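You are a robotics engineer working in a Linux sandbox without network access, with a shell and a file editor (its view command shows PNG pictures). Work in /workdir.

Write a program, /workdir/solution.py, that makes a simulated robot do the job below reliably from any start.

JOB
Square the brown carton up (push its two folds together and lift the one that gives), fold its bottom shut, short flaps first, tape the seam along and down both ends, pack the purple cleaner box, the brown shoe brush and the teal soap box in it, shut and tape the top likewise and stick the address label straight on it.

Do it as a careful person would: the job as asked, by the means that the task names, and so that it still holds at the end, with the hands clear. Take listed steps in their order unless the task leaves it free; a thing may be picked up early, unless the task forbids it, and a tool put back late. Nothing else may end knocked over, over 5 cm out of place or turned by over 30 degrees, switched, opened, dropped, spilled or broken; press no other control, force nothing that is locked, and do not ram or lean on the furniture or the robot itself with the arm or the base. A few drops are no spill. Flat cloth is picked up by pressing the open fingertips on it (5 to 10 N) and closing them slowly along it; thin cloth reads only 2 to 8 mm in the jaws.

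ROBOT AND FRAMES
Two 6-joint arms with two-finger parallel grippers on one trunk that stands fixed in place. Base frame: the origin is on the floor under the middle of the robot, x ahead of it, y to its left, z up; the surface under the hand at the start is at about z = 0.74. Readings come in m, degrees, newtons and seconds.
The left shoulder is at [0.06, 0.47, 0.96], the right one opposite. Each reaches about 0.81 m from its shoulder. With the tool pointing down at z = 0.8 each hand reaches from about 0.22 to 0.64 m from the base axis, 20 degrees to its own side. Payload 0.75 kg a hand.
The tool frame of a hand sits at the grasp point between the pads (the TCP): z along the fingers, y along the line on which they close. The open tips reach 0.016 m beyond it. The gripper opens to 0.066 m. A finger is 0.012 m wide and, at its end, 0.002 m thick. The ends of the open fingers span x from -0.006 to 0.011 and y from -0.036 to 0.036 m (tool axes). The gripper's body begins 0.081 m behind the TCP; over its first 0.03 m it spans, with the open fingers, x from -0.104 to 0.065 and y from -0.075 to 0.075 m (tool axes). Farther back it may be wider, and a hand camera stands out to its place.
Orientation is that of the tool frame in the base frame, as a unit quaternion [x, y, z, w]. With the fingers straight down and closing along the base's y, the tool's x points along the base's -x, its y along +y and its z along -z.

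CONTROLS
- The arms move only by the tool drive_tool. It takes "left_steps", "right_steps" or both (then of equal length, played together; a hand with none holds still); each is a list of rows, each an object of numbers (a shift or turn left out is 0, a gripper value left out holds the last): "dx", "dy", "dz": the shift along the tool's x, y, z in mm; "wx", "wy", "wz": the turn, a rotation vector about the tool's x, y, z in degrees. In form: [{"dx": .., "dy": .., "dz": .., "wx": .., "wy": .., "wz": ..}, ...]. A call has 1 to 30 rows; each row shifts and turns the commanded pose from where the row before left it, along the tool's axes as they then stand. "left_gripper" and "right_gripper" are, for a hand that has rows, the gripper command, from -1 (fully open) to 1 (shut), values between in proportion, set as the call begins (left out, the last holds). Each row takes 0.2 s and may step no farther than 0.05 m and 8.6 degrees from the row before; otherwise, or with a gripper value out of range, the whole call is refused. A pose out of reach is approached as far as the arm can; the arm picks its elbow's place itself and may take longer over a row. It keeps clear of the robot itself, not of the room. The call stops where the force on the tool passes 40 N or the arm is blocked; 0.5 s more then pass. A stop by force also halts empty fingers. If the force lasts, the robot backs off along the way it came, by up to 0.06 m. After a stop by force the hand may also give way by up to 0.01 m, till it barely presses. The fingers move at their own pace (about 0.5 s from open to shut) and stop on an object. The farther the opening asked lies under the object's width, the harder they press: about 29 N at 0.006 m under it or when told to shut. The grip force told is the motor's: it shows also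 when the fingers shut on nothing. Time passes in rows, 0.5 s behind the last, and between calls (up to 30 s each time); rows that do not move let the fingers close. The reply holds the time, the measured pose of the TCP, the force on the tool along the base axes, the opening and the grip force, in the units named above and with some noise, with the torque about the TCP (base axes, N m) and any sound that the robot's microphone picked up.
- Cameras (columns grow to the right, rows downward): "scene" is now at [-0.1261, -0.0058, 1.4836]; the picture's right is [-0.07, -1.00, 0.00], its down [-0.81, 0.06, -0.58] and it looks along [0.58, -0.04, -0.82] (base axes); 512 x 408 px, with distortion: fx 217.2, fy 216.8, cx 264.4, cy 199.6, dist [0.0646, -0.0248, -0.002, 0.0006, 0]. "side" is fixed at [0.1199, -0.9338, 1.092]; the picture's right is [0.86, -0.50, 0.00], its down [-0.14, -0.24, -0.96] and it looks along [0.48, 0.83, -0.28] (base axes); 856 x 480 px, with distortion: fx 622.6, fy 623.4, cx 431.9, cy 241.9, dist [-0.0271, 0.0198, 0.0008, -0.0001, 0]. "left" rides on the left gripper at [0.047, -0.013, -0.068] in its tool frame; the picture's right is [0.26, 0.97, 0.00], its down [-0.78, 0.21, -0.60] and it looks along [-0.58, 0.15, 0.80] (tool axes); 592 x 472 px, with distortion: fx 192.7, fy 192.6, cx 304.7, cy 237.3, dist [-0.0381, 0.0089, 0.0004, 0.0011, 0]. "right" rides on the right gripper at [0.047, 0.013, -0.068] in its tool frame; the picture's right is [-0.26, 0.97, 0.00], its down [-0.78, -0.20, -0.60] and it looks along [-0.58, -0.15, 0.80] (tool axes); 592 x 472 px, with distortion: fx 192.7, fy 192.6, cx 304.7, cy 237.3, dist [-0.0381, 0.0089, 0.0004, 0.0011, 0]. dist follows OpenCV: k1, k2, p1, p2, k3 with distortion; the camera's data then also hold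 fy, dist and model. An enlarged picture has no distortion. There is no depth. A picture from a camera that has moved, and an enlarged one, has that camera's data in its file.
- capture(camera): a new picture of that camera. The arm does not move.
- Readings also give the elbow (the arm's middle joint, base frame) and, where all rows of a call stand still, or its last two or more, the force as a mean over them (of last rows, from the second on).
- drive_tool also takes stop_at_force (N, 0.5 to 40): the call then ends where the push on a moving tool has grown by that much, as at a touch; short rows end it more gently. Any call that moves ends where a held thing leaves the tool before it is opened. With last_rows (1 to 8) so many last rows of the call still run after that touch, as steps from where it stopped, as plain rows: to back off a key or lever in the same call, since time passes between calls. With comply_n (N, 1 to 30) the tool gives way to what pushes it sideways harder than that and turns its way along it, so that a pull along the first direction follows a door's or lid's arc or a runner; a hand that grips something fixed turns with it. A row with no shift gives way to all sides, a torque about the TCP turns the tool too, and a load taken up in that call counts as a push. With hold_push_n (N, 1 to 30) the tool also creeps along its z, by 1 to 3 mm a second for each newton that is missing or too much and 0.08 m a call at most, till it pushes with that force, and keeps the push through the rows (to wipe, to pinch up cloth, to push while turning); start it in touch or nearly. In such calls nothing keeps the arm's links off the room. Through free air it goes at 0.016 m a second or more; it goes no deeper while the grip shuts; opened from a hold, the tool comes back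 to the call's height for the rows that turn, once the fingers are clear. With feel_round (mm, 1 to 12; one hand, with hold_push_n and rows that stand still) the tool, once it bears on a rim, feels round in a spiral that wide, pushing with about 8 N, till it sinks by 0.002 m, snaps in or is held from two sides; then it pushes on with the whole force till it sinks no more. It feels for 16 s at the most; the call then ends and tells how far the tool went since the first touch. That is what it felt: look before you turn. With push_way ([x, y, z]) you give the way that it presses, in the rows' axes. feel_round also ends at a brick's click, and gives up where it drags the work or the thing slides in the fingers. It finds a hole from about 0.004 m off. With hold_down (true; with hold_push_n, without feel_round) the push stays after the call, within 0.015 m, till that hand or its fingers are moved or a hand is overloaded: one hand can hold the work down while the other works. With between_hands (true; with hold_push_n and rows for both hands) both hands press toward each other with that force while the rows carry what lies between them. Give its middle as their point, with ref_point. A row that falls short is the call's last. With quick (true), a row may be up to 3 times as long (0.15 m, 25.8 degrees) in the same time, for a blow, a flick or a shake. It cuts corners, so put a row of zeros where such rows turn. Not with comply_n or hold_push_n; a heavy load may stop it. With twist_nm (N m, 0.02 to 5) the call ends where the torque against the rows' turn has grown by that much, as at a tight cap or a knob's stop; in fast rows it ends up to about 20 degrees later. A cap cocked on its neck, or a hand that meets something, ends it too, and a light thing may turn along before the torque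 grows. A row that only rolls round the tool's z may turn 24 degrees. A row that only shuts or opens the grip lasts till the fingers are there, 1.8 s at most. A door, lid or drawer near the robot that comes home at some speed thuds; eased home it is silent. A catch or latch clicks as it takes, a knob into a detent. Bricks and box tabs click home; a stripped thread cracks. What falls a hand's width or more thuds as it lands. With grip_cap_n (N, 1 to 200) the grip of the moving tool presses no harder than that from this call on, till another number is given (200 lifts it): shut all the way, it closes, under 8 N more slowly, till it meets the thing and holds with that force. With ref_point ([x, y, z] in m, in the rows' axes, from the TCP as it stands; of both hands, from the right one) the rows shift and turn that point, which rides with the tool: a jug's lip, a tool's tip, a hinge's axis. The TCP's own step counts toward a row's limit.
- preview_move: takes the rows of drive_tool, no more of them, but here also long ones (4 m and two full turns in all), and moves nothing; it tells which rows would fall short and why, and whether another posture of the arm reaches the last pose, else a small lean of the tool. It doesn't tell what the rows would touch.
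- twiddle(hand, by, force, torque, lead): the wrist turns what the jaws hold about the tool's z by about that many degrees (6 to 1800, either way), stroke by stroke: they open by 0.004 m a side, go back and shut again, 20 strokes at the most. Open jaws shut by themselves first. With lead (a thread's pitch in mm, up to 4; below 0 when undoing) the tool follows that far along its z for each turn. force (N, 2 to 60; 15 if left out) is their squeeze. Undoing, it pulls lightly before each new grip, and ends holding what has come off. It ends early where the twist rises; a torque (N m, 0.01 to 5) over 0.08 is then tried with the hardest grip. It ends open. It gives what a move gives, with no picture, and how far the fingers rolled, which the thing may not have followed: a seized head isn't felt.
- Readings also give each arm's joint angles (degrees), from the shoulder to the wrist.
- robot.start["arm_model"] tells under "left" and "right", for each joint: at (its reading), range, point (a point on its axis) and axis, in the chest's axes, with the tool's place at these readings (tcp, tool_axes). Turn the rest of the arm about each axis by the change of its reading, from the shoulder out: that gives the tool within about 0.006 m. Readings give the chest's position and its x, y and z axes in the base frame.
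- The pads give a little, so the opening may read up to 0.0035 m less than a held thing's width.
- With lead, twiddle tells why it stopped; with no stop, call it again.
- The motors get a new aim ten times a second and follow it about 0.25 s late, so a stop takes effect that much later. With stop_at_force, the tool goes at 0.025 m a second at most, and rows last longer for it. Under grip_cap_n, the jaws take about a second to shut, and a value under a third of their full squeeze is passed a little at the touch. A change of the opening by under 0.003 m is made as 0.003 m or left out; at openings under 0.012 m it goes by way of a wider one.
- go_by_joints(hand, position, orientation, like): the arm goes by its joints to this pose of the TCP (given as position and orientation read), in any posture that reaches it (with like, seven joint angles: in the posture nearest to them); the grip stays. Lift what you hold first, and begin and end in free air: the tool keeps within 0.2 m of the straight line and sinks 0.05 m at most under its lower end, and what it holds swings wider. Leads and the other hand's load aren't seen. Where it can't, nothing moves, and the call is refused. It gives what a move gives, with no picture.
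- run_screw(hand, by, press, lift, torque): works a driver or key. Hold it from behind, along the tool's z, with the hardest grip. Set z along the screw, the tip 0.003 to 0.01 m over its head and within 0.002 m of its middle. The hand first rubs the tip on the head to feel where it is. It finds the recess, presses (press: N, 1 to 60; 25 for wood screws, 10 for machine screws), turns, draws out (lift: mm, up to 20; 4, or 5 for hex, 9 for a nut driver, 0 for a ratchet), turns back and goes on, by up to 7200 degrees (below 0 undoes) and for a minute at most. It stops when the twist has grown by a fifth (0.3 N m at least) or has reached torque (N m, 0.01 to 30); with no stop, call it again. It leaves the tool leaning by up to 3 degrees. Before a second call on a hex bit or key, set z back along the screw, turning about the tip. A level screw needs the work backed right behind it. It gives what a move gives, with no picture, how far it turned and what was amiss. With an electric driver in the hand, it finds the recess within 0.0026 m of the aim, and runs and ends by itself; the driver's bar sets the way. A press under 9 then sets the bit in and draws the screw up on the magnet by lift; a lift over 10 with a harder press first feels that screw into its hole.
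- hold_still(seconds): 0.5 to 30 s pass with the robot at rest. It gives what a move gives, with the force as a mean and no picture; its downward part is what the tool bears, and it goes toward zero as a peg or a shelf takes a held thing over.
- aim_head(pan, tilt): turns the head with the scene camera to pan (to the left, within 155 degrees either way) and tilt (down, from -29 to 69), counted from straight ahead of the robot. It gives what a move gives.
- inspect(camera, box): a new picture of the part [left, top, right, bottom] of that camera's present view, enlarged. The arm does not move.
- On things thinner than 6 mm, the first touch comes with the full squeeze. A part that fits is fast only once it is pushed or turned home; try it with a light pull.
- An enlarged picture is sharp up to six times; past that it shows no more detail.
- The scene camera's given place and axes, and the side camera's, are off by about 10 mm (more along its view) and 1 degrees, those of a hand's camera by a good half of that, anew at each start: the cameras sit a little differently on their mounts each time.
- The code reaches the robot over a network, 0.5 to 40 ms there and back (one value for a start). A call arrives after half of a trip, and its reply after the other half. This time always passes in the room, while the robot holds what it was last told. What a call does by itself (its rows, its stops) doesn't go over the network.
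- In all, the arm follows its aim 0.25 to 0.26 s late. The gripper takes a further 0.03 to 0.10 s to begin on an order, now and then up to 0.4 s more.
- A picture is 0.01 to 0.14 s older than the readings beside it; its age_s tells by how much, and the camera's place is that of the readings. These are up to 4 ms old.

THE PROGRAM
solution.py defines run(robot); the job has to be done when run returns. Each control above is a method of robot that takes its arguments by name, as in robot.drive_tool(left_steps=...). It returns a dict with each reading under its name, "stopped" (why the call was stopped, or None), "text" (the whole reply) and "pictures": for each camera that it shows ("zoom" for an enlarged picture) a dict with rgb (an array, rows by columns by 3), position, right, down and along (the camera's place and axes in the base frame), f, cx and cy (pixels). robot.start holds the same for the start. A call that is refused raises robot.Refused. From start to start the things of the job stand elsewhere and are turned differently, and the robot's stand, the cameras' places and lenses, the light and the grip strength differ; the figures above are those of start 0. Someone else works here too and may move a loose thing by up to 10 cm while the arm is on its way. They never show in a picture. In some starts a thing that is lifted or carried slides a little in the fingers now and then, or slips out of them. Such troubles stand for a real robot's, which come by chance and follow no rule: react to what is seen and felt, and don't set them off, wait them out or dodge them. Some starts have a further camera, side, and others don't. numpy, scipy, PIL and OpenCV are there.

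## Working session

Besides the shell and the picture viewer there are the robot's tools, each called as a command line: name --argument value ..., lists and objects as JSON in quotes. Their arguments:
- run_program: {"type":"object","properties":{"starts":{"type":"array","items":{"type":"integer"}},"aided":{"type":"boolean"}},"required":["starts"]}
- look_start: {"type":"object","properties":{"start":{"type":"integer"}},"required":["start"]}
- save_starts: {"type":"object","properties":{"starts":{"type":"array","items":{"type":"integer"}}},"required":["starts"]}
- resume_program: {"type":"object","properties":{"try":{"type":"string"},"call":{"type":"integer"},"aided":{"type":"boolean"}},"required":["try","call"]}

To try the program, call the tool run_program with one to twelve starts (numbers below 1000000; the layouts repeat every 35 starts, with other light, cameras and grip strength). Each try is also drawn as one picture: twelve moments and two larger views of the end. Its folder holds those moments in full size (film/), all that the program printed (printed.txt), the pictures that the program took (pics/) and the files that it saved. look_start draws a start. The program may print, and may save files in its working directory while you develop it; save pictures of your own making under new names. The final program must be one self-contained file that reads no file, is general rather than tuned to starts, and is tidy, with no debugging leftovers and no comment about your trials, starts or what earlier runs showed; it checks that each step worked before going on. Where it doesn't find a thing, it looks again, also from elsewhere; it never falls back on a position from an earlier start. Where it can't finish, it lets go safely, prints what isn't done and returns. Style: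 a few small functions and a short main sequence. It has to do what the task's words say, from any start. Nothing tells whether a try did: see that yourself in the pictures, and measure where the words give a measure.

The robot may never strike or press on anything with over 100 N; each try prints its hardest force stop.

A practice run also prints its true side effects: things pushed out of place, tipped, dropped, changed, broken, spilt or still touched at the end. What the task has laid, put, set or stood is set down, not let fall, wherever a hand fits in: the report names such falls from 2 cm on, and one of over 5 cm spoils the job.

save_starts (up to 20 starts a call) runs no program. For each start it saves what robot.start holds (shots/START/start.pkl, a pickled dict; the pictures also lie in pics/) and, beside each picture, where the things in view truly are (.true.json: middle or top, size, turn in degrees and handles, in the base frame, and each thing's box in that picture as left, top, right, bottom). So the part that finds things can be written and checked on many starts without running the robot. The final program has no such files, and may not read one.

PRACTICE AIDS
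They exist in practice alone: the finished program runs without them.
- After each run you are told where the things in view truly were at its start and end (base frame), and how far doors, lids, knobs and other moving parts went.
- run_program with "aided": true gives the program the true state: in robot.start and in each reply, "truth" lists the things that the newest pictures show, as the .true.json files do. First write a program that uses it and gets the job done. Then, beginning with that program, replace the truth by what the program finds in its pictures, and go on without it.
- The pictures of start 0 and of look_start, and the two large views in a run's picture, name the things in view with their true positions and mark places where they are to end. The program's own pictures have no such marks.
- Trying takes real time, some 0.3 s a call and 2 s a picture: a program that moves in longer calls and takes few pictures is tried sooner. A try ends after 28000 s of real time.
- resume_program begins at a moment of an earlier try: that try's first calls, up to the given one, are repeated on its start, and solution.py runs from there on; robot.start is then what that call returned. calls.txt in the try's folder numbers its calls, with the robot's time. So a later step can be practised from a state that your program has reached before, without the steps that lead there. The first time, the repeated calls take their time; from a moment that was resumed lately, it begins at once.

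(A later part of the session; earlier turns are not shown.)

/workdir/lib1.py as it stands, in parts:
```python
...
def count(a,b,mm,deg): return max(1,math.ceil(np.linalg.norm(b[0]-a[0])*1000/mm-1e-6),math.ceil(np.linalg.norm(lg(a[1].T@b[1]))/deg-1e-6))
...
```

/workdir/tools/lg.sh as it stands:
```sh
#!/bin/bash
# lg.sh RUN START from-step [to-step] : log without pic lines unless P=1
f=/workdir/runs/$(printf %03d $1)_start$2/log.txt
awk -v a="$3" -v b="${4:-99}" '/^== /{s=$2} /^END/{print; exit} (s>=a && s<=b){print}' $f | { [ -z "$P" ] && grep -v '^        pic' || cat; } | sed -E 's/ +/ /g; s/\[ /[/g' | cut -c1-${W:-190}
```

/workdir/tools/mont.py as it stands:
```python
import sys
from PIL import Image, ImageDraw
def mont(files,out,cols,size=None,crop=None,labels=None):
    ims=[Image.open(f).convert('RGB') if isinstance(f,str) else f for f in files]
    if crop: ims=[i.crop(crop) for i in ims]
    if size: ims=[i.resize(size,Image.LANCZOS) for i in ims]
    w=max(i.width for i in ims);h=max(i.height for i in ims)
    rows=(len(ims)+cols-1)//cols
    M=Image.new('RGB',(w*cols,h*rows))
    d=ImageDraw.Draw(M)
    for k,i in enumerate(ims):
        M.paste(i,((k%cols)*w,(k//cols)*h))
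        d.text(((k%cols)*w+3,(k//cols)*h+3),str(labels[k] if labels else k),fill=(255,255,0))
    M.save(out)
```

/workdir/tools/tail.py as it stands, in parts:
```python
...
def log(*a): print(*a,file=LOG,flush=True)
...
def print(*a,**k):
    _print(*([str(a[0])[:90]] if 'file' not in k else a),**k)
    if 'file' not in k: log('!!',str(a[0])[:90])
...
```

```bash
cd /workdir/tools; bash lg.sh 85 17 6 6 | sed -n 1,60p; bash lg.sh 85 17 6 6 | sed -n 135,260p | grep -A12 "far_end"| head -60; cat v.py; ls ../runs/085_start17/pics | grep right | head -70 | tr '\n' ' '
```

```text
== 6 seal_bottom after call 186 t=283.2 real 390
 187 284.5 shut_long_flaps:3 d3 L[0 0 5] w66 F17 R[0 -1 2] w65 F15 
 188 290.1 shut_long_flaps:4 d25 L[1 0 -1] w66 F5 R[0 0 1] w65 F12 
 find pic51 shut_long_flaps:4 carton (0.352 -0.093 -12) left1 right0 err[3 0 0] | c[0.35 -0.093 0.861] yaw-12.4 uz0.00 vz-1.00 th89 lb96 rb96 0.1s
 190 291.6 shut_long_flaps:5 d4 L[2 -2 0] w66 F13 R[0 0 -1] w65 F7 
 191 292.3 shut_long_flaps:5 d1 L[4 -4 -1] w66 F18 
 192 293.1 shut_long_flaps:5 d1 L[0 -1 0] w66 F16 R[-1 1 -2] w65 F12 
 193 295.6 shut_long_flaps:6 d9 L[7 2 11] w66 F18 R[4 0 5] w66 F11 
 194 297.6 hold_shut:3 d7 L[2 -2 17] w66 F14 R[4 4 15] w66 F18 
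 195 303.1 hold_shut:6 h0 
 196 305.0 hold_shut:7 d7 L[1 -11 39] w66 F24 
 197 306.8 hold_shut:8 d6 R[-1 0 0] w65 F9 
 find pic52 hold_shut:9 carton (0.353 -0.086 -11) right55 err[2 2 0] | c[0.351 -0.089 0.861] yaw-12.3 uz0.00 vz-1.00 th89 bb91 fb53 lb96 rb96 0.1s
 199 312.1 take_gun:2 d23 R[-2 -1 0] w55 F12 
 find pic53 take_gun:2 tape gun (0.493 -0.428 13) err[6 5] 0 z0.769 tilt0 0.1s
 201 313.1 take_gun:3 d2 R[-2 -3 0] w55 F6 
 202 314.3 take_gun:4 d3 R[-1 -3 1] w55 F5 
 203 315.0 take_gun:4 d1 R[-2 -1 -2] w55 F11 
 204 315.8 take_gun:4 d1 R[0 0 -1] w55 F10 
 205 317.1 take_gun:5 d4 R[0 1 1] w55 F6 
 206 318.5 take_gun:6 d3 R[1 1 1] w22 F9 
 207 321.2 take_gun:8 d11 R[-1 2 -5] w22 F12 
 find pic54 seal:6 carton (0.353 -0.084 -11) right55 err[2 2 0] | c[0.352 -0.087 0.861] yaw-12.4 uz0.00 vz-1.00 th89 bb91 bt5 fb53 lb96 rb96 0.1s
 gun cap4 sag48 skew-2 roller[0.138 0.026 0.131] [0 6 7]
 bare pic55 seam .................
 211 328.4 tack:2 d30 R[144 -177 -91] w22 F24 
 roller pic56 TRUE[93 -152 86] 2 lean-32 bb91 bt5 fb53
 213 332.3 tack:2 d16 R[0 2 -9] w22 F10 
 roller pic57 TRUE[53 -21 116] -2 lean7 bb91 bt5 fb53
 gun cap5 sag48 skew-2 roller[0.137 0.026 0.132] [1 2 6]
 line pic58 [57 -20 121] -0 > [57 -22 121] -2 TRUE[53 -21 116] -2 lean7
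 217 333.8 tack:2 d2 R[-1 1 -7] w22 F25 
 roller pic59 TRUE[53 -23 118] -0 lean4 bb91 bt5 fb53
 219 334.6 tack:2 d1 R[0 0 -2] w22 F24 
 220 335.7 tack:3 d3 R[1 0 -5] w22 F2 
 roller pic60 TRUE[55 -14 66] -0 lean-3 bb91 bt5 fb53
 gun cap6 sag48 skew-2 roller[0.138 0.026 0.13 ] [2 1 7]
 line pic61 [61 -14 71] 1 > [61 -13 71] -0 TRUE[55 -14 65] -0 lean-3
 224 337.2 tack:3 d2 R[3 -2 -7] w22 F17 
 roller pic62 TRUE[57 -19 63] -1 lean-2 bb91 bt5 fb53
 226 338.1 tack:3 d1 R[0 -2 -3] w22 F10 
 227 338.8 tack:3 d1 R[0 1 3] w22 F11 
 228 344.6 tack:4 d26 R[-1 0 25] w22 F17 heard: rip, rip, rip 
 roller pic63 TRUE[-47 -3 11] -1 lean-4 bb91 bt5 fb91
 230 346.8 tack:5 d8 R[-1 2 3] w22 F24 heard: snap 
 roller pic64 TRUE[-42 -12 151] -3 lean-2 bb91 bt5 fb90
 bare pic65 seam ....###########.#
 bare pic66 seam ....###########.#
 bare pic67 seam ....###########.#
 find pic68 lay_tape:9 carton (0.355 -0.083 -11) err[3 2 0] | c[0.352 -0.085 0.861] yaw-12.4 uz-0.00 vz-1.00 th89 bb91 bt5 fb90 lb96 rb98 0.1s
 236 349.0 far_end:2 d6 R[-1 2 -2] w22 F23 
 roller pic69 TRUE[137 -10 53] -4 lean6 bb91 bt5 fb90
 gun cap7 sag45 skew1 roller[0.144 0.034 0.122] [0 2 8]
 line pic70 [140 -12 59] -3 > [140 -13 59] -5 TRUE[139 -7 53] -3 lean7
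 240 350.5 far_end:2 d2 R[1 2 -8] w22 F6 
 roller pic71 TRUE[148 3 44] -0 lean6 bb91 bt5 fb90
 242 351.4 far_end:2 d1 R[0 0 -2] w22 F13 
 243 352.2 far_end:2 d1 R[0 0 0] w22 F9 
 244 353.7 far_end:3 d5 R[1 -3 4] w22 F24 
 roller pic72 TRUE[147 3 -38] 1 lean-5 bb91 bt5 fb90
 find pic106 far_end_is_taped:1 carton (0.354 -0.084 -12) err[2 1 0] | c[0.352 -0.086 0.861] yaw-12.6 uz-0.00 vz-1.00 th89 bb91 fb90 lb96 rb98 0.1s
 331 449.4 far_end_is_taped:2 d30 R[-25 -106 -27] w66 F17 
 332 452.8 far_end_is_taped:2 d14 R[-1 -2 2] w66 F24 
 333 454.1 far_end_is_taped:3 d4 R[0 0 4] w66 F5 
 334 454.9 far_end_is_taped:3 d1 R[-1 0 -3] w66 F7 
 335 455.6 far_end_is_taped:3 d1 R[0 -1 -3] w66 F21 
 337 457.1 far_end_is_taped:5 d4 R[0 -1 0] w66 F6 
 bare piccap17 far ..
!! seal_bottom: no tape on the far end
 338 458.2 tried:3 d3 L[1 3 10] w66 F7 R[0 -1 3] w66 F6 
 339 459.6 tried:3 d4 L[-1 3 2] w66 F8 R[0 -1 -1] w66 F25 
 340 460.6 tried:3 d2 L[0 2 2] w66 F19 R[-1 -1 -7] w66 F21 
 341 462.0 tried:3 g0 L[-100 211 -15] w66 F12 
 342 464.8 tried:3 g0 R[-228 -229 -39] w66 F11 
 343 465.9 shut_long_flaps:3 d3 L[1 0 -1] w66 F12 R[-1 1 0] w66 F11 
 344 468.0 shut_long_flaps:4 d8 L[-2 0 -3] w66 F13 R[0 0 -4] w66 F7 
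 find pic107 shut_long_flaps:4 carton (0.354 -0.085 -13) err[2 0 0] | c[0.352 -0.086 0.861] yaw-12.6 uz-0.00 vz-1.00 th89 bb91 fb90 lb96 rb98 0.1s
 346 469.5 shut_long_flaps:5 d4 L[-1 1 -2] w66 F11 R[0 -1 0] w66 F6 
 347 470.3 shut_long_flaps:5 d1 L[-1 -1 -1] w66 F15 
--
 368 508.7 far_end:2 d30 R[124 -196 -73] w22 F18 
 roller pic116 TRUE[156 -152 25] 1 lean-30 bb91 bt9 fb90
 370 512.8 far_end:2 d17 R[2 3 -11] w22 F27 
 roller pic117 TRUE[148 -1 40] -3 lean13 bb91 bt9 fb90
 gun cap19 sag48 skew-1 roller[0.138 0.028 0.131] [0 2 7]
 line pic118 [150 -5 47] -3 > [150 -7 47] -5 TRUE[149 -1 40] -3 lean14
 374 514.2 far_end:2 d2 R[3 1 -11] w22 F28 
 roller pic119 TRUE[149 1 43] -0 lean11 bb91 bt9 fb90
 376 515.1 far_end:2 d1 R[1 1 0] w22 F26 
 377 516.6 far_end:3 d5 R[0 -2 4] w22 F21 
 roller pic120 TRUE[145 4 -38] 1 lean-2 bb91 bt9 fb90
 379 517.5 far_end:3 d1 R[1 -1 1] w22 F19 
 380 520.2 far_end:4 d11 R[6 -6 -2] w23 F23 heard: rip 
 roller pic121 TRUE[126 -4 -18] -0 lean-1 bb91 bt9 fb90
 382 522.5 far_end:5 d8 R[3 2 -3] w22 F12 
 roller pic122 TRUE[118 6 19] 1 lean1 bb91 bt9 fb90
 find pic123 far_end:6 carton (0.358 -0.073 -11) err[3 2 0] | c[0.354 -0.075 0.861] yaw-12.6 uz-0.00 vz-1.00 th89 bb91 bt9 fb90 lb96 rb98 0.1s
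 385 524.6 tear_off:2 d7 R[1 2 -4] w22 F10 heard: snap 
 gun cap20 sag48 skew-2 roller[0.14 0.025 0.132] [-1 2 6]
 387 526.8 tear_off:4 d6 R[-1 1 -1] w22 F15 
 gun cap21 sag49 skew-2 roller[0.139 0.025 0.132] [1 1 8]
 find pic124 lay_tape:17 carton (0.357 -0.073 -11) err[3 2 0] | c[0.354 -0.075 0.861] yaw-12.5 uz-0.00 vz-1.00 th89 bb91 bt9 fb90 lb96 rb98 0.1s
 bare pic125 seam #################
 bare pic126 near ##
 bare pic127 seam #################
 bare pic128 seam #################
 bare pic129 seam #################
 bare pic130 seam #################
 find pic131 lay_tape:9 carton (0.357 -0.073 -11) err[3 2 0] | c[0.354 -0.075 0.861] yaw-12.5 uz-0.00 vz-1.00 th89 bb91 bt9 fb90 lb96 rb98 0.1s
 397 530.1 far_end:2 d7 R[1 1 -7] w22 F15 
 roller pic132 TRUE[149 1 46] -2 lean14 bb91 bt9 fb90
 gun cap22 sag48 skew-1 roller[0.139 0.027 0.131] [-2 1 7]
 line pic133 [147 -3 53] -1 > [147 -4 53] -3 TRUE[149 3 45] -2 lean14
 401 531.7 far_end:2 d2 R[0 0 -5] w22 F6 
 roller pic134 TRUE[149 3 47] 0 lean11 bb91 bt9 fb90
 403 532.5 far_end:2 d1 R[1 1 -4] w22 F11 
 404 533.2 far_end:2 d1 R[1 0 -3] w22 F15 
 405 535.0 far_end:3 d5 R[0 -1 1] w22 F25 
 roller pic135 TRUE[146 3 -44] 1 lean-2 bb91 bt9 fb90
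 407 538.0 far_end:4 d12 R[6 -6 -2] w23 F24 heard: rip 
"""v.py RUN [kind] [idx list] [cols] [scale] -> view/m1.png"""
import sys,glob; sys.path.insert(0,'/workdir/tools')
from mont import mont
from PIL import Image
run=sorted(glob.glob("/workdir/runs/*"))[-1] if sys.argv[1]=="last" else sorted(glob.glob(f"/workdir/runs/{int(sys.argv[1]):03d}_*"))[0] if sys.argv[1].isdigit() else sys.argv[1]
kind=sys.argv[2] if len(sys.argv)>2 else 'zoom'
f=sorted(glob.glob(f'{run}/film/*.png')) if kind=='film' else sorted(glob.glob(f'{run}/pics/*{kind}.png')) if not kind.startswith('/') else sorted(glob.glob(f'{run}{kind}'))
idx=eval(sys.argv[3]) if len(sys.argv)>3 and sys.argv[3]!='-' else range(len(f))
f=[f[i] for i in idx if -len(f)<=i<len(f)]
cols=int(sys.argv[4]) if len(sys.argv)>4 else 3
sc=float(sys.argv[5]) if len(sys.argv)>5 else .7
ims=[Image.open(x).convert('RGB') for x in f]; ims=[i.resize((int(i.width*sc),int(i.height*sc)),Image.LANCZOS) for i in ims]
mont(ims,'/workdir/view/m1.png',cols,labels=[x.split('/')[-1][:-4] for x in f]); print(len(f),run)
000_right.json 000_right.png 003_right.json 003_right.png 008_right.json 008_right.png 242_right.json 242_right.png 249_right.json 249_right.png 256_right.json 256_right.png 272_right.json 272_right.png 289_right.json 289_right.png 308_right.json 308_right.png 322_right.json 322_right.png 324_right.json 324_right.png 335_right.json 335_right.png 351_right.json 351_right.png 353_right.json 353_right.png 357_right.json 357_right.png 360_right.json 360_right.png 375_right.json 375_right.png 403_right.json 403_right.png 414_right.json 414_right.png 428_right.json 428_right.png 430_right.json 430_right.png 441_right.json 441_right.png 456_right.json 456_right.png 458_right.json 458_right.png 462_right.json 462_right.png 465_right.json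 465_right.png 479_right.json 479_right.png 507_right.json 507_right.png 518_right.json 518_right.png 532_right.json 532_right.png 534_right.json 534_right.png 545_right.json 545_right.png 561_right.json 561_right.png 563_right.json 563_right.png 567_right.json 567_right.png 
```

```bash
cd /workdir/tools; bash lg.sh 85 17 6 6 | sed -n 60,130p | grep -v "^ [0-9]* [0-9.]* \(seam\|near\)" | head -50; python v.py /workdir/runs/085_start17 right "[17,27,37,47]" 2 .9
```

```text
 roller pic72 TRUE[147 3 -38] 1 lean-5 bb91 bt5 fb90
 246 354.6 far_end:3 d1 R[1 -1 1] w22 F3 
 247 355.6 far_end:3 d1 R[1 0 -4] w22 F3 
 248 358.6 far_end:4 d12 R[4 -4 -1] w23 F21 
 roller pic73 TRUE[127 6 -18] 2 lean1 bb91 bt5 fb90
 250 361.0 far_end:5 d9 R[1 2 -4] w22 F20 
 roller pic74 TRUE[121 16 16] 4 lean1 bb91 bt5 fb90
 find pic75 far_end:6 carton (0.353 -0.082 -11) err[1 3 0] | c[0.352 -0.085 0.861] yaw-12.4 uz-0.00 vz-1.00 th89 bb91 bt5 fb90 lb96 rb98 0.1s
 gun cap8 sag49 skew-3 roller[0.137 0.023 0.135] [2 1 7]
 line pic76 [108 17 25] 6 > [108 13 24] 3 TRUE[100 14 19] 4 lean0
 line pic77 [98 5 13] 3 > [98 -7 12] -1 TRUE[86 -6 11] -1 lean-4
 line pic78 [49 4 10] 2 > [49 -5 10] -1 TRUE[31 -6 11] -1 lean-6
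 line pic79 [0 6 8] 2 > [0 -2 8] -0 TRUE[-21 -6 11] -1 lean-7
 line pic80 [-52 6 6] 2 > [-52 -1 6] -0 TRUE[-75 -6 12] -1 lean-8
 line pic81 [-103 -1 -10] -0 > [-103 1 -10] 0 TRUE[-126 0 -4] 1 lean-8
 roller pic82 TRUE[-124 13 16] 7 lean61 bb91 bt6 fb90
 gun cap9 sag45 skew2 roller[0.143 0.038 0.122] [-3 1 3]
 line pic83 [-129 21 18] 9 > [-128 11 18] 5 TRUE[-125 13 14] 7 lean60
 roller pic84 TRUE[-112 -5 24] 1 lean66 bb91 bt6 fb90
 roller pic85 TRUE[-136 5 -9] 2 lean68 bb91 bt6 fb90
 roller pic86 TRUE[-130 -24 -61] -8 lean58 bb91 bt6 fb90
 roller pic87 TRUE[-174 -36 -36] -9 lean58 bb91 bt6 fb90
 284 394.5 tear_off:2 d7 R[0 0 1] w25 F12 heard: snap 
 gun cap10 sag35 skew11 roller[0.155 0.073 0.089] [-5 1 1]
 286 399.2 tear_off:4 d19 R[4 -3 -5] w23 F14 
 gun cap11 sag45 skew6 roller[0.141 0.052 0.121] [-2 0 8]
 find pic88 lay_tape:17 carton (0.355 -0.082 -10) err[2 2 0] | c[0.353 -0.085 0.861] yaw-12.1 uz-0.00 vz-1.00 th89 bb91 bt6 fb90 lb96 rb98 0.1s
 bare pic89 seam #################
 bare pic90 near ##
 bare pic91 seam #################
 bare pic92 seam #################
 bare pic93 seam #################
 bare pic94 seam #################
 find pic95 lay_tape:9 carton (0.356 -0.082 -10) err[3 2 0] | c[0.353 -0.085 0.861] yaw-12.1 uz-0.00 vz-1.00 th89 bb91 bt6 fb90 lb96 rb98 0.1s
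 296 402.2 far_end:2 d7 R[0 -2 -8] w23 F24 
 roller pic96 TRUE[155 4 42] -0 lean9 bb91 bt6 fb90
 gun cap12 sag47 skew6 roller[0.138 0.054 0.122] [-5 1 11]
 line pic97 [147 -4 53] -0 > [147 0 53] -1 TRUE[156 5 42] -0 lean9
 300 403.6 far_end:2 d2 R[0 -2 -7] w23 F26 
 roller pic98 TRUE[157 -1 42] -0 lean8 bb91 bt6 fb90
 302 404.4 far_end:2 d1 R[0 0 -5] w23 F13 
 303 405.2 far_end:2 d1 R[2 0 0] w23 F9 
 304 406.7 far_end:3 d5 R[0 0 2] w22 F19 
 roller pic99 TRUE[165 2 -50] -0 lean1 bb91 bt6 fb90
 306 407.6 far_end:3 d1 R[1 0 0] w22 F24 
 307 410.7 far_end:4 d13 R[4 -4 -1] w22 F20 
 roller pic100 TRUE[126 -1 -24] 0 lean1 bb91 bt6 fb90
 309 413.1 far_end:5 d9 R[1 1 -2] w22 F26 
 roller pic101 TRUE[142 2 12] -0 lean6 bb91 bt6 fb90
 find pic102 far_end:6 carton (0.356 -0.082 -10) err[3 2 0] | c[0.353 -0.085 0.861] yaw-12.1 uz-0.00 vz-1.00 th89 bb91 bt6 fb90 lb96 rb98 0.1s
3 /workdir/runs/085_start17
```

View /workdir/view/m1.png

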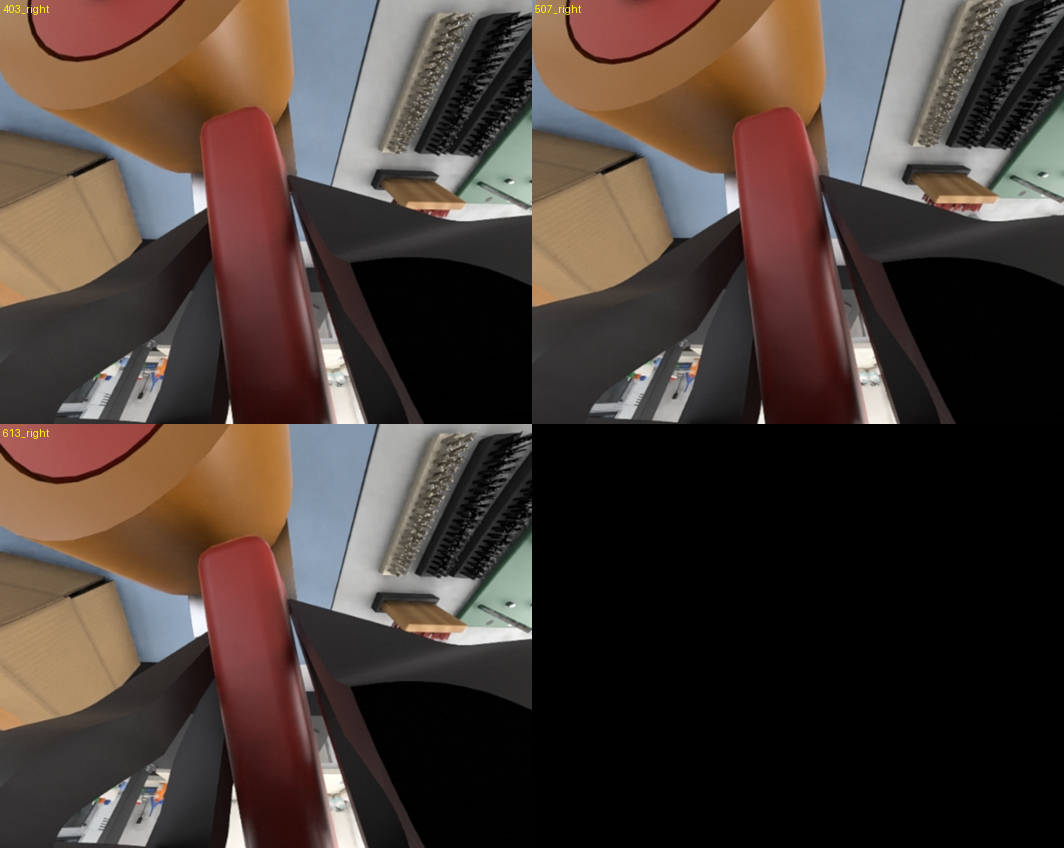

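```bash
cd /workdir/tools; ls ../runs/085_start17/pics/*right.png | awk -F/ '{printf "%d:%s ", NR-1, $NF}' | sed 's/_right.png//g'; echo; bash lg.sh 85 17 6 6 | grep "far_end_is_taped:5"; python v.py /workdir/runs/085_start17 right "[10,18,26,34]" 2 .9
```

```text
0:000 1:003 2:008 3:242 4:249 5:256 6:272 7:289 8:308 9:322 10:324 11:335 12:351 13:353 14:357 15:360 16:375 17:403 18:414 19:428 20:430 21:441 22:456 23:458 24:462 25:465 26:479 27:507 28:518 29:532 30:534 31:545 32:561 33:563 34:567 35:570 36:585 37:613 38:623 39:638 40:640 41:651 42:668 43:670 44:674 45:677 46:692 
 337 457.1 far_end_is_taped:5 d4 R[0 -1 0] w66 F6 
 436 583.5 far_end_is_taped:5 d4 R[-3 0 -3] w66 F7 
 538 708.4 far_end_is_taped:5 d4 R[-1 -1 2] w66 F8 
 642 835.4 far_end_is_taped:5 d4 R[0 1 3] w66 F6 
4 /workdir/runs/085_start17
```

```bash
cd /workdir/tools; python v.py /workdir/runs/085_start17 right "[16,26,36,46]" 2 .9
```

```text
4 /workdir/runs/085_start17
```

View /workdir/view/m1.png

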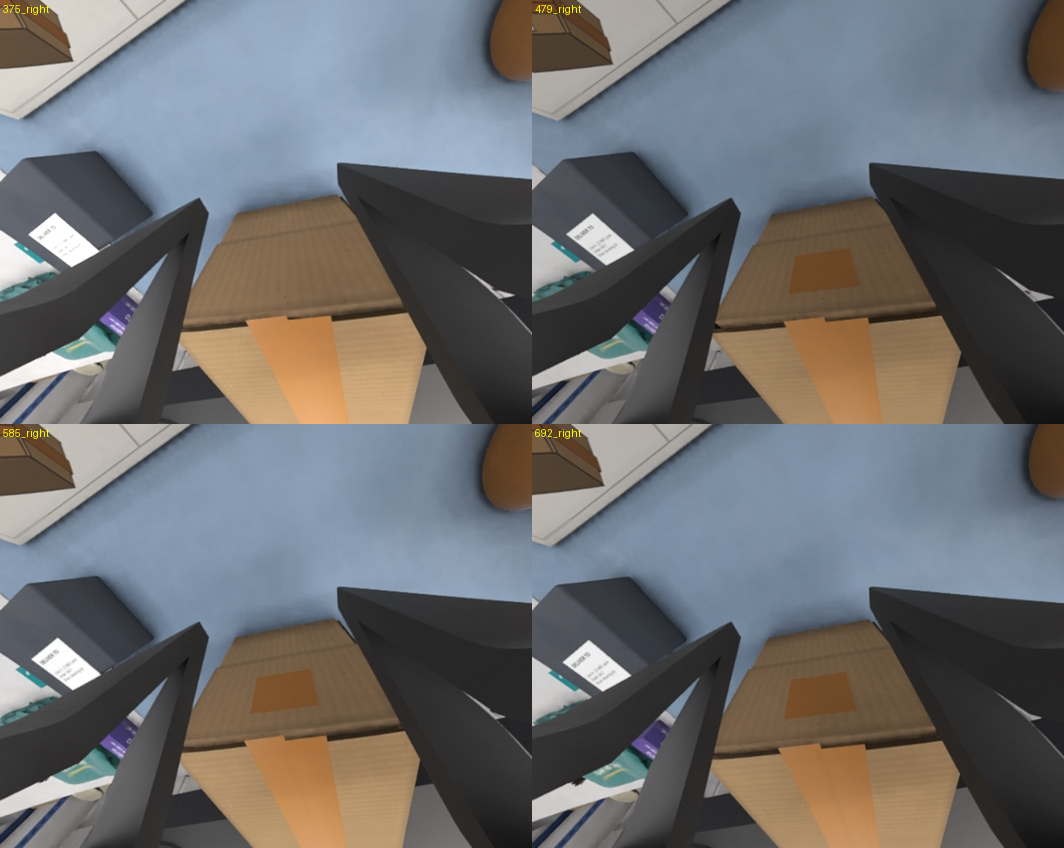

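```bash
cd /workdir/tools; cat > st_far.py <<'E'
import sys,glob,re
for d in sorted(glob.glob(f'/workdir/runs/{int(sys.argv[1]):03d}_*'),key=lambda x:int(x.split('start')[1])):
    L=open(d+'/log.txt').read().split('\n'); out=[];cur=None;sag=None
    for i,l in enumerate(L):
        m=re.search(r'sag(-?\d+)',l)
        if m: sag=m[1]
        m=re.search(r'far_end:(\d) +d(\d+)',l)
        if m and int(m[2])>2 and m[1] in '345':
            t=re.search(r'TRUE\[ *(-?\d+) +(-?\d+) +(-?\d+)\] (-?\d+) lean(-?\d+)',L[i+1])
            s=f"({t[1]},{t[2]},{t[3]} l{t[5]})" if t else '?'
            s+='R'*l.count('rip')
            if m[1]=='3': cur=[f'sag{sag}',s]; out.append(cur)
            elif cur is not None: cur.append(s)
        if ' far ' in l: out.append([l.split()[-1]])
    print(d.split('start')[1],' | '.join(' '.join(c) for c in out))
E
python st_far.py 85
```

```text
0 sag-2 (146,11,-32 l-5) (127,7,-12 l-0)RR (118,19,23 l0) | ## | sag10 (142,9,-41 l-5) (127,4,-9 l-0)RR (122,10,28 l1) | degrees) | ##
1 sag9 (143,-7,-31 l-5) (125,-10,-13 l0)RR (110,4,25 l-1) | ## | sag44 (145,0,-37 l-4) (127,-2,-14 l0)RR (118,5,24 l2) | ##
2 sag10 (143,-3,-32 l-4) (125,-9,-12 l-0)RR (111,3,28 l-0) | ## | sag18 (141,6,-32 l-4) (117,-3,5 l-1)RR (115,2,35 l1) | ##
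4 sag21 (157,-3,-36 l-2) (127,-5,-14 l0)RR (121,4,23 l2) | ## | sag10 (153,4,-32 l-2) (124,6,-8 l-0)R (121,14,30 l2) | sag18 (153,9,-34 l-2) (125,10,-12 l2)RR (120,20,26 l2) | ##
6 degrees)
8 sag26 (145,9,-36 l-5) (126,7,-13 l0)R (116,22,25 l-0) | sag33 (153,7,-35 l-4) (126,13,-17 l1) (133,24,19 l4) | ## | sag31 (146,-2,-34 l-5) (126,-1,-15 l-0)R (119,16,22 l-0) | sag49 (146,3,-38 l-5) (126,-3,-17 l1)R (127,3,19 l2) | ##
11 sag17 (149,-5,-33 l-4) (126,-9,-13 l1)RR (114,4,24 l0) | ## | sag-4 (146,1,-34 l-4) (126,0,-8 l0)RR (116,17,27 l1) | ##
13 sag1 (150,-2,-38 l-4) (125,-2,-14 l-0)RR (118,10,21 l1) | ## | sag-5 (150,2,-40 l-4) (125,8,-11 l-2)R (123,15,24 l1) | sag41 (153,5,-38 l-4) (125,2,-11 l1) (141,6,22 l7) | ## | ##
14 sag18 (150,-4,-22 l-4) (99,0,13 l-6)RR (119,-2,42 l1) | ## | ## | sag15 (147,3,-21 l-4) (98,2,13 l-7)RR (116,2,42 l0) | ##
16 sag-1 (146,1,-33 l-5) (125,3,-14 l-0)RR (118,12,24 l1) | ## | sag2 (140,5,-33 l-6) (126,9,-11 l-0)RR (116,16,26 l-0) | ##
17 sag45 (147,3,-38 l-5) (127,6,-18 l1) (121,16,16 l1) | sag47 (165,2,-50 l1) (126,-1,-24 l1) (142,2,12 l6) | .. | end | sag48 (145,4,-38 l-2) (126,-4,-18 l-1)R (118,6,19 l1) | sag48 (146,3,-44 l-2) (127,-7,-20 l0)R (128,4,18 l5) | .# | end | sag49 (143,3,-42 l-3) (124,-4,-23 l-1)R (118,3,19 l2) | sag50 (148,6,-42 l-2) (128,0,-22 l0)R (121,6,15 l2) | .# | end | sag49 (150,8,-42 l-2) (125,0,-19 l-1) (122,9,18 l2) | sag49 (148,0,-43 l-1) (126,-9,-17 l1) (128,5,18 l5) | .# | end
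18 sag25 (149,-1,-31 l-4) (125,-6,-15 l-1)RR (118,1,23 l0) | ## | sag20 (143,5,-31 l-4) (126,0,-12 l1)RR (113,12,24 l0) | ##
```

```bash
cd /workdir/tools; cat st_h.py; python st_h.py 85 | cut -c1-330
```

```text
import re,glob,sys,numpy as np
N=lambda s:np.array(s.split(),float)
for f in sorted(glob.glob(f'/workdir/runs/{int(sys.argv[1]):03d}_*/log.txt'),key=lambda s:int(re.search(r'start(\d+)',s)[1])):
    out=[]; cur=None; seen=set()
    for l in open(f):
        m=re.match(r'\s*\d+\s+[\d.]+ (\w+):(\d+)',l)
        if m: cur=m[1]+m[2]
        if l.startswith('== ') and out: print(re.search(r'start(\d+)',f)[1].rjust(2),*out); out=[]; seen=set()
        t=re.search(r'line pic\d+ \[(.*?)\].*> \[(.*?)\].*TRUE\[(.*?)\]',l)
        if t and cur in('tack3','far_end2','seam5','near_end1'):
            e=N(t[2])-N(t[3]); k=cur[0]
            if k=='s':
                if sum(x[0]=='c' for x in out)<3: out.append(f'c{N(t[2])[2]:.0f}')
            elif k not in seen or k=='n' and len(out)<9: out.append(f'{k}({e[0]:.0f},{e[1]:.0f},{e[2]:.0f})'); seen.add(k)
    if out: print(re.search(r'start(\d+)',f)[1].rjust(2),*out)
 0 t(2,-5,2) f(4,-10,-1) c12 c12 c11 n(1,-1,5)
 0 t(7,-3,0) f(2,-5,2) c9 c10 c9 n(2,8,1) n(-8,-4,-1)
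 1 t(1,0,2) f(8,9,-1) c10 c10 c10 n(0,3,3)
 1 t(9,3,2) f(4,4,1) c9 c8 c9 n(2,0,3)
 2 t(12,8,-2) f(7,-1,-3) c6 c7 c7 n(6,5,6)
 2 t(9,-4,-1) f(6,-2,-3) c6 c5 c6 n(10,-2,8)
 4 t(-3,3,2) f(-7,2,2) c11 c12 c12 n(-4,-3,-3) n(-7,-5,-3) n(-6,-5,-3)
 4 t(-4,-7,-4) f(-4,-5,-2) c7 c7 c6 n(1,-1,-4)
 8 t(3,-4,1) f(2,-9,2) c6 c6 c6 n(4,3,7)
 8 t(5,0,1) f(0,1,2) c9 c8 c6 n(7,-2,6)
11 t(4,1,-1) f(2,6,-1) c11 c12 c11 n(2,7,3)
11 t(6,-4,0) f(2,-3,-1) c10 c9 c9 n(1,2,6)
13 t(1,-2,6) f(-3,0,7) c-12 c-11 c-14 n(-13,-3,0) n(-4,6,2) n(-1,6,2) n(-6,8,1)
13 t(-2,-5,5) f(-2,-6,6) c14 c13 c12 n(16,-15,-15) n(-9,-5,-2) n(-13,-7,-14) n(-15,-9,-24)
14 t(3,1,-12) f(0,1,-14) c-2 c-1 c-1 n(12,6,-6) n(10,5,-9) n(13,3,-4) n(12,2,-5)
14 t(15,-1,-15) f(2,-4,-16) c-4 c-4 c-4 n(12,-1,-6)
16 t(7,-5,2) f(2,-5,-1) c9 c10 c8 n(1,3,6)
16 t(8,-7,1) f(7,-5,0) c9 c9 c8 n(2,-6,-1) n(-4,-4,3)
17 t(6,1,6) f(1,-6,6) c12 c10 c8 n(-3,-2,4)
18 t(7,0,-1) f(1,4,0) c9 c9 c9 n(0,1,4)
18 t(10,7,1) f(8,-4,0) c12 c11 c11 n(2,-3,2)
```

```bash
cd /workdir/tools; bash lg.sh 85 13 6 6 | grep -v "^ [0-9]* [0-9.]* [a-z_]*:[0-9]* d[12] " | sed -n 14,90p | cut -c1-130 | sed 's/ bb9.*//'
```

```text
 186 272.1 take_gun:4 d3 R[-3 -1 -4] w55 F5 
 189 274.8 take_gun:5 d4 R[1 -1 2] w55 F5 
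 192 277.6 take_gun:6 d3 R[2 1 2] w22 F16 
 193 280.3 take_gun:8 d11 R[-3 -2 -6] w22 F11 
 find pic49 seal:6 carton (0.357 -0.079 -19) right58 err[3 -2 0] | c[0.354 -0.076 0.861] yaw-18.5 uz-0.00 vz-1.00 th89
 gun cap4 sag3 skew-1 roller[0.191 0.029 0.006] [-5 -1 4]
 bare pic50 seam .................
 197 287.2 tack:2 d30 R[195 -249 -220] w22 F11 
 roller pic51 TRUE[167 -161 102] 11 lean-76
 199 290.8 tack:2 d15 R[-1 1 -6] w22 F15 
 roller pic52 TRUE[58 -11 119] 4 lean-2
 gun cap5 sag6 skew-0 roller[0.19 0.03 0.018] [1 2 7]
 line pic53 [57 -10 124] 3 > [57 -14 124] 3 TRUE[59 -11 119] 4 lean-2
 roller pic54 TRUE[60 -17 118] 1 lean-1
 207 294.9 tack:3 d4 R[0 1 -2] w22 F2 
 roller pic55 TRUE[60 -9 67] 1 lean-1
 gun cap6 sag5 skew-0 roller[0.191 0.029 0.016] [2 1 5]
 line pic56 [61 -11 72] -2 > [61 -11 72] -0 TRUE[60 -9 66] 1 lean-1
 roller pic57 TRUE[60 -15 68] 1 lean-1
 215 303.5 tack:4 d26 R[1 -2 24] w22 F11 heard: rip, rip, rip 
 roller pic58 TRUE[-36 -4 10] -1 lean-1
 217 305.6 tack:5 d8 R[-1 0 2] w22 F10 heard: snap 
 roller pic59 TRUE[-32 -16 150] -4 lean-2
 bare pic60 seam .....##########.#
 bare pic61 seam .....##########.#
 bare pic62 seam .....##########..
 find pic63 lay_tape:9 carton (0.357 -0.078 -19) err[3 -2 0] | c[0.354 -0.075 0.861] yaw-18.7 uz0.00 vz-1.00 th89
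 223 307.9 far_end:2 d7 R[0 0 -9] w22 F16 
 roller pic64 TRUE[148 -14 47] -4 lean-2
 gun cap7 sag1 skew1 roller[0.19 0.034 0.001] [0 0 7]
 line pic65 [145 -18 54] -6 > [145 -14 54] -4 TRUE[148 -14 47] -4 lean-2
 roller pic66 TRUE[155 -3 46] -0 lean-0
 231 312.1 far_end:3 d4 R[1 1 4] w22 F3 
 roller pic67 TRUE[150 -2 -38] -0 lean-4
 234 315.8 far_end:4 d12 R[3 -4 0] w22 F14 heard: rip, rip 
 roller pic68 TRUE[125 -2 -14] 1 lean-0
 236 318.1 far_end:5 d9 R[-3 1 0] w22 F17 
 roller pic69 TRUE[118 10 21] 4 lean1
 find pic70 far_end:6 carton (0.358 -0.077 -19) err[4 -2 0] | c[0.354 -0.075 0.861] yaw-18.7 uz0.00 vz-1.00 th89
 gun cap8 sag2 skew0 roller[0.193 0.033 0.004] [0 0 5]
 line pic71 [98 -4 27] -2 > [98 7 27] 3 TRUE[104 8 22] 3 lean1
 244 323.1 seam:5 d7 R[6 -6 1] w22 F5 heard: rip 
 line pic72 [117 -7 -12] -0 > [117 -8 -12] -0 TRUE[125 -10 -16] -1 lean4
 246 325.2 seam:5 d8 R[9 -9 1] w25 F20 
 line pic73 [76 -2 -11] -1 > [76 -2 -11] -2 TRUE[125 -6 -16] -2 lean18
 248 327.4 seam:5 d8 R[16 -14 0] w29 F25 
 line pic74 [43 -4 -14] -1 > [43 -4 -14] -2 TRUE[126 -10 -8] -2 lean29
 250 329.6 seam:5 d8 R[-2 -4 24] w28 F10 heard: rip 
 line pic75 [-40 11 12] 3 > [-40 -12 11] -3 TRUE[44 8 10] 3 lean24
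 252 331.8 seam:5 d8 R[0 -4 21] w22 F11 heard: rip 
 line pic76 [-101 6 10] 2 > [-101 -4 10] -0 TRUE[-90 -4 11] 0 lean-1
 254 333.3 seam:9 d5 R[-2 0 0] w22 F13 
 255 339.8 near_end:1 d30 R[119 101 -11] w22 F20 
 roller pic77 TRUE[-82 20 14] -34 lean41
 257 343.4 near_end:1 d15 R[1 0 -4] w22 F14 
 roller pic78 TRUE[-102 13 30] 7 lean65
 gun cap9 sag-0 skew1 roller[0.193 0.034 -0.007] [0 4 2]
 line pic79 [-114 10 31] 3 > [-114 10 31] 3 TRUE[-101 13 31] 7 lean66
 roller pic80 TRUE[-100 2 32] 4 lean67
 265 348.3 near_end:2 d8 R[-2 0 1] w22 F5 
 roller pic81 TRUE[-127 4 -3] 4 lean69
 267 351.0 near_end:3 d11 R[-11 2 0] w24 F10 heard: rip 
 roller pic82 TRUE[-127 -18 -65] -3 lean57
 269 353.0 near_end:4 d7 R[0 0 0] w25 F14 
 roller pic83 TRUE[-163 -28 -38] -4 lean59
 271 355.0 tear_off:2 d7 R[-2 -1 -1] w25 F13 heard: snap 
 gun cap10 sag-5 skew13 roller[0.177 0.075 -0.025] [-1 5 2]
 273 361.9 tear_off:4 d30 R[-4 72 -20] w22 F13 
 274 363.0 tear_off:4 d3 R[2 1 -4] w22 F11 
 gun cap11 sag28 skew2 roller[0.175 0.035 0.089] [-1 4 6]
 find pic84 lay_tape:17 carton (0.351 -0.077 -21) err[4 -2 0] | c[0.347 -0.076 0.861] yaw-20.7 uz0.00 vz-1.00 th89
 bare pic85 seam #################
 bare pic86 near #.
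 bare pic87 seam #################
 bare pic88 seam #################
 bare pic89 seam #################
 bare pic90 seam #################
```

```bash
cd /workdir/tools; cat > st_seam.py <<'E'
import sys,glob,re
for d in sorted(glob.glob(f'/workdir/runs/{int(sys.argv[1]):03d}_*'),key=lambda x:int(x.split('start')[1])):
    L=open(d+'/log.txt').read().split('\n'); out=[];cur=None;who=None;rips=''
    for i,l in enumerate(L):
        m=re.match(r'\s*\d+\s+[\d.]+ (\w+):(\d+)',l)
        if m: who=m[1]+m[2]; rips='R'*l.count('rip')
        t=re.search(r'line pic.*TRUE\[ *(-?\d+) +(-?\d+) +(-?\d+)\]',l)
        if t and who in('seam2','seam1') or t and who and who.startswith('far_end') and who!='far_end2': cur=[f'h{t[1]}']; out.append(cur)
        elif t and who and who.startswith('seam') and cur is not None: cur.append(f'{t[1]}/{t[2]}'+rips+('' if 7<int(t[3])<15 else f'z{t[3]}'))
        if ' seam ' in l and 'bare' in l and cur is not None: cur.append('ok' if '.' not in l.split()[-1] else l.split()[-1]); cur=None
    print(d.split('start')[1],' | '.join(' '.join(c) for c in out))
E
python st_seam.py 85;  python st_seam.py 84
```

```text
0 h97 97/5R 48/2RR -1/3R -51/1R -101/-1R ok | h101 86/4R 38/11R -14/15RR -66/15R -118/18R ok | h94 98/-5R 44/-7RR -8/-6RR -60/-5R -119/-8Rz7 ok
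1 h97 93/-3R 45/-3RR -5/0RR -55/-4R -104/-2RR ok | h99 90/-5R 38/-1R -10/1RR -62/-3RR -119/-6Rz6 ok
2 h93 85/-2R 40/-1R -16/-3RR -66/0R -117/4R ok | h93 91/-1R 40/0R -9/2RR -60/4R -117/4Rz7 ok
4 h102 97/-5R 48/-7R -1/-2R -51/-2R -102/-1RR ok | h101 102/0R 54/5R 6/5R -46/5R -98/5RR ok
6 
8 h99 88/-6R 40/-9R -10/-5RR -60/-7RR -116/-10Rz7 ok | h99 85/-6R 36/-7RR -13/-2R -64/-1RR -119/-1Rz6 ok
11 h100 91/-6R 43/-10RR -7/-9RR -55/-4R -107/-6R ok | h100 104/0R 54/1RR 4/7R -45/6RR -97/1RR ok
13 h104 125/-10Rz-16 125/-6z-16 126/-10z-8 44/8R -90/-4R ok | h105 99/-1R 51/-7RR -1/-3RR -55/-2R -104/-1RR ok
14 h99 101/0 49/4 -1/2 -54/2 -104/-1 #....##########.# | h94 95/-4R 45/0RR -6/0RR -56/-1R -105/1RR ok | h98 94/0 45/8 -7/5R -56/4R -108/2R #############...# | h91 93/2R 45/7 -5/8R -56/7RR -105/4R #############...# | h88 94/2R 47/9RR -3/8RR -50/6R -101/6RR ok
16 h101 94/2R 45/6RR -6/6RR -57/1RR -107/1R ok | h98 94/-1R 44/2RR -4/2R -57/2RR -113/4R ok
17 h100 86/-6R 31/-6R -21/-6R -75/-6R -126/0Rz-4 ok
18 h100 96/-6R 46/-4RR 0/-1R -54/3RR -103/5RR ok | h94 98/-1R 46/0RR -6/4RR -55/2RR -110/2R ok
0 
3 h102 83/6Rz17 28/-7Rz16 -22/-7R -73/-9Rz15 -124/-13Rz3 | h102 94/5R 47/2RR -2/1R -54/1R -102/0RR
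5 h104 99/4R 47/-7RR -4/-11R -53/-7RR -105/-4R | h94 93/-3R 42/-7RR -10/-6R -62/-6R -119/-7Rz6
6 h96 99/1R 48/-3R 1/-3R -46/-4RR -96/-6RR
7 h98 91/-4R 37/-11R -13/-11RR -64/-8R -120/-14Rz5 | h98 84/-3R 36/-8RR -16/-5R -67/-5RR -124/-12Rz4
8 h101 95/5R 44/-5R -9/-13R -61/-11RR -115/-15 | h100 77/-11R 29/-14R -23/-11R -72/-13R -124/-18z1 | h117 97/3R 43/-10R -8/-12 -62/-6RR -116/-10R
9 h94 92/3 41/-4RR -8/-7R -61/-4RR -118/-6R | h93 91/0R 41/-4R -11/-2R -60/-2RR -120/-7Rz6
10 h98 97/-3R 48/-3RR -3/-1RR -54/-1R -105/-2RR | h98 95/-1R 45/-5RR -2/-1RR -55/0RR -104/-1R
11 
12 h98 96/-5R 45/-2RR -3/-6RR -53/-3R -102/-5RR | h98 91/3R 42/-6R -8/-3R -60/-3R -117/-4Rz4
14 h115 74/12 27/1 -21/2 -77/-2 -126/-8z6 | h97 96/-3R 47/-5R -2/-6RR -51/-7R -102/-4R
15 h97 92/-4 44/-1 -4/-1 -53/0 -102/-1 | h96 97/-6R 51/-10RR 0/-11R -48/-8RR -100/-8RR | h96 92/-6R 41/-10RR -10/-7RR -60/-7RR -118/-9Rz7
```

```bash
cd /workdir/tools; cat > st_near.py <<'E'
import sys,glob,re
for d in sorted(glob.glob(f'/workdir/runs/{int(sys.argv[1]):03d}_*'),key=lambda x:int(x.split('start')[1])):
    L=open(d+'/log.txt').read().split('\n'); out=[];cur=None;sag=None
    for i,l in enumerate(L):
        m=re.search(r'sag(-?\d+)',l)
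        if m: sag=m[1]
        m=re.search(r'near_end:(\d) +d(\d+)',l)
        if m and int(m[2])>2 and m[1] in '234':
            t=re.search(r'TRUE\[ *(-?\d+) +(-?\d+) +(-?\d+)\] (-?\d+) lean(-?\d+)',L[i+1])
            s=f"({t[1]},{t[2]},{t[3]} l{t[5]})" if t else '?'
            s+='R'*l.count('rip')
            if m[1]=='2': cur=[f'sag{sag}',s]; out.append(cur)
            elif cur is not None and m[1]=='3': cur.append(s)
        if ' near ' in l and 'bare' in l and cur: cur.append(l.split()[-1]); cur=None
    print(d.split('start')[1],' | '.join(' '.join(c) for c in out))
E
python st_near.py 85
```

```text
0 sag13 (-139,3,-11 l67) (-127,-10,-56 l59)R ## | sag2 (-142,-3,-8 l67) (-127,2,-37 l64)R | sag36 (-134,11,-3 l68) (-131,-12,-44 l63)R ##
1 sag12 (-141,3,-9 l67) (-126,-6,-53 l61)R ## | sag37 (-143,5,-8 l68) (-126,0,-40 l65)R ##
2 sag9 (-146,-4,-15 l66) (-126,-3,-44 l64)RR ## | sag19 (-151,7,-16 l65) (-126,8,-36 l66)R ##
4 sag21 (-135,12,-5 l68) (-126,10,-54 l60) .. | sag32 (-134,10,-2 l68) (-80,-5,11 l78)RR .. | sag27 (-135,11,-2 l68) (-126,-1,-53 l60)RR ## | sag13 (-144,7,-6 l67) (-126,3,-31 l67)RR ##
6 
8 sag28 (-144,0,-12 l65) (-127,-6,-58 l58)R ## | sag36 (-143,1,-13 l65) (-128,-14,-51 l59)RR ##
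11 sag21 (-139,-5,-11 l66) (-125,-2,-54 l60)R ## | sag9 (-140,3,-9 l67) (-127,1,-40 l64)R ##
13 sag-0 (-127,4,-3 l69) (-127,-18,-65 l57)R #. | sag30 (-137,1,-11 l68) (-131,-42,-58 l57)R #. | sag44 (-139,0,-11 l68) (-134,-54,-51 l58)R #. | sag31 (-134,-5,-9 l68) (-126,-8,-63 l57)RR ## | sag15 (-149,13,2 l69) (-96,16,11 l79) .. | sag42 (-135,10,-7 l69) (-129,-11,-53 l61)RR .# | sag24 (-127,13,13 l74) (-73,23,13 l80) .# | sag20 (-129,20,19 l74) (-70,25,12 l79) .# | sag22 (-135,0,-9 l67) (-126,0,-50 l61)RRR ##
14 sag20 (-149,-4,1 l67) (-119,6,5 l72)R .. | sag20 (-149,-1,-2 l67) (-95,6,11 l77) .. | sag21 (-153,0,-1 l67) (-120,8,4 l72)R .. | sag19 (-150,1,0 l68) (-119,8,5 l72)R .. | sag40 (-150,4,-6 l66) (-127,9,-38 l63)R ## | sag16 (-154,5,-2 l67) (-127,7,-31 l66)R ##
16 sag14 (-140,0,-9 l67) (-126,-8,-53 l61)R ## | sag18 (-139,8,-4 l68) (-82,7,12 l82) .. | sag46 (-137,5,-14 l67) (-131,-20,-44 l60)R ##
17 sag45 (-136,5,-9 l68) (-130,-24,-61 l58)R ##
18 sag25 (-137,3,-5 l68) (-125,4,-50 l62)RR ## | sag22 (-142,4,-8 l67) (-127,8,-45 l63)RR ##
```

```bash
cd /workdir/runs; grep -H -B3 -A0 "left the tool" 0[78]*_start*/log.txt | grep -v "^--" | grep "left the tool" | grep -v '!!' | sed -E 's/ +/ /g; s/\/log.txt//' | cut -c1-150 | tail -40; grep -H "GUN pic" 08*/log.txt | cut -c1-260
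```

```text
073_start1: 101 101.7 take_good:17 d7 L[ -2 0 -45] w0 F2 stopped in row 6 (left hand): the held thing left the tool
081_start1: 399 538.1 take_good:17 d7 L[ -1 -2 -38] w0 F1 stopped in row 6 (left hand): the held thing left the tool
081_start1: 454 602.6 take_good:17 d7 L[ -1 -2 -58] w0 F3 stopped in row 5 (left hand): the held thing left the tool
084_start0: 271 375.8 far_end:3 d4 R[1 0 6] w0 F1 heard: thud stopped in row 4 (right hand): the held thing left the tool
084_start14: 198 289.6 take_gun:8 d11 R[ 2 1 -99] w0 F2 stopped in row 7 (right hand): the held thing left the tool
084_start14: 463 587.3 lay_gun_down:6 d30 R[13 33 59] w0 F5 heard: thud stopped in row 26 (right hand): the held thing left the tool
085_start17: 96 132.8 take_good:17 d7 L[ 1 -1 -57] w0 F8 stopped in row 5 (left hand): the held thing left the tool
085_start4: 94 116.7 take_good:17 d7 L[-1 0 -9] w0 F6 stopped in row 7 (left hand): the held thing left the tool
085_start17/log.txt:     GUN pic35 {'centre': [0.487, -0.433, 0.769], 'size': [0.307, 0.125, 0.058], 'yaw': 13.0, 'tilt': 0, 'handles': [[0.399, -0.471, 0.769]]} c[ 0.454 -0.169  0.746] yaw-89.2 uz-0.00 vz0.00 th2 
085_start4/log.txt:     GUN pic35 {'centre': [0.529, -0.526, 0.769], 'size': [0.307, 0.125, 0.058], 'yaw': 2.0, 'tilt': 0, 'handles': [[0.436, -0.547, 0.769]]} c[ 0.446 -0.246  0.746] yaw-88.2 uz0.00 vz0.00 th2 
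```

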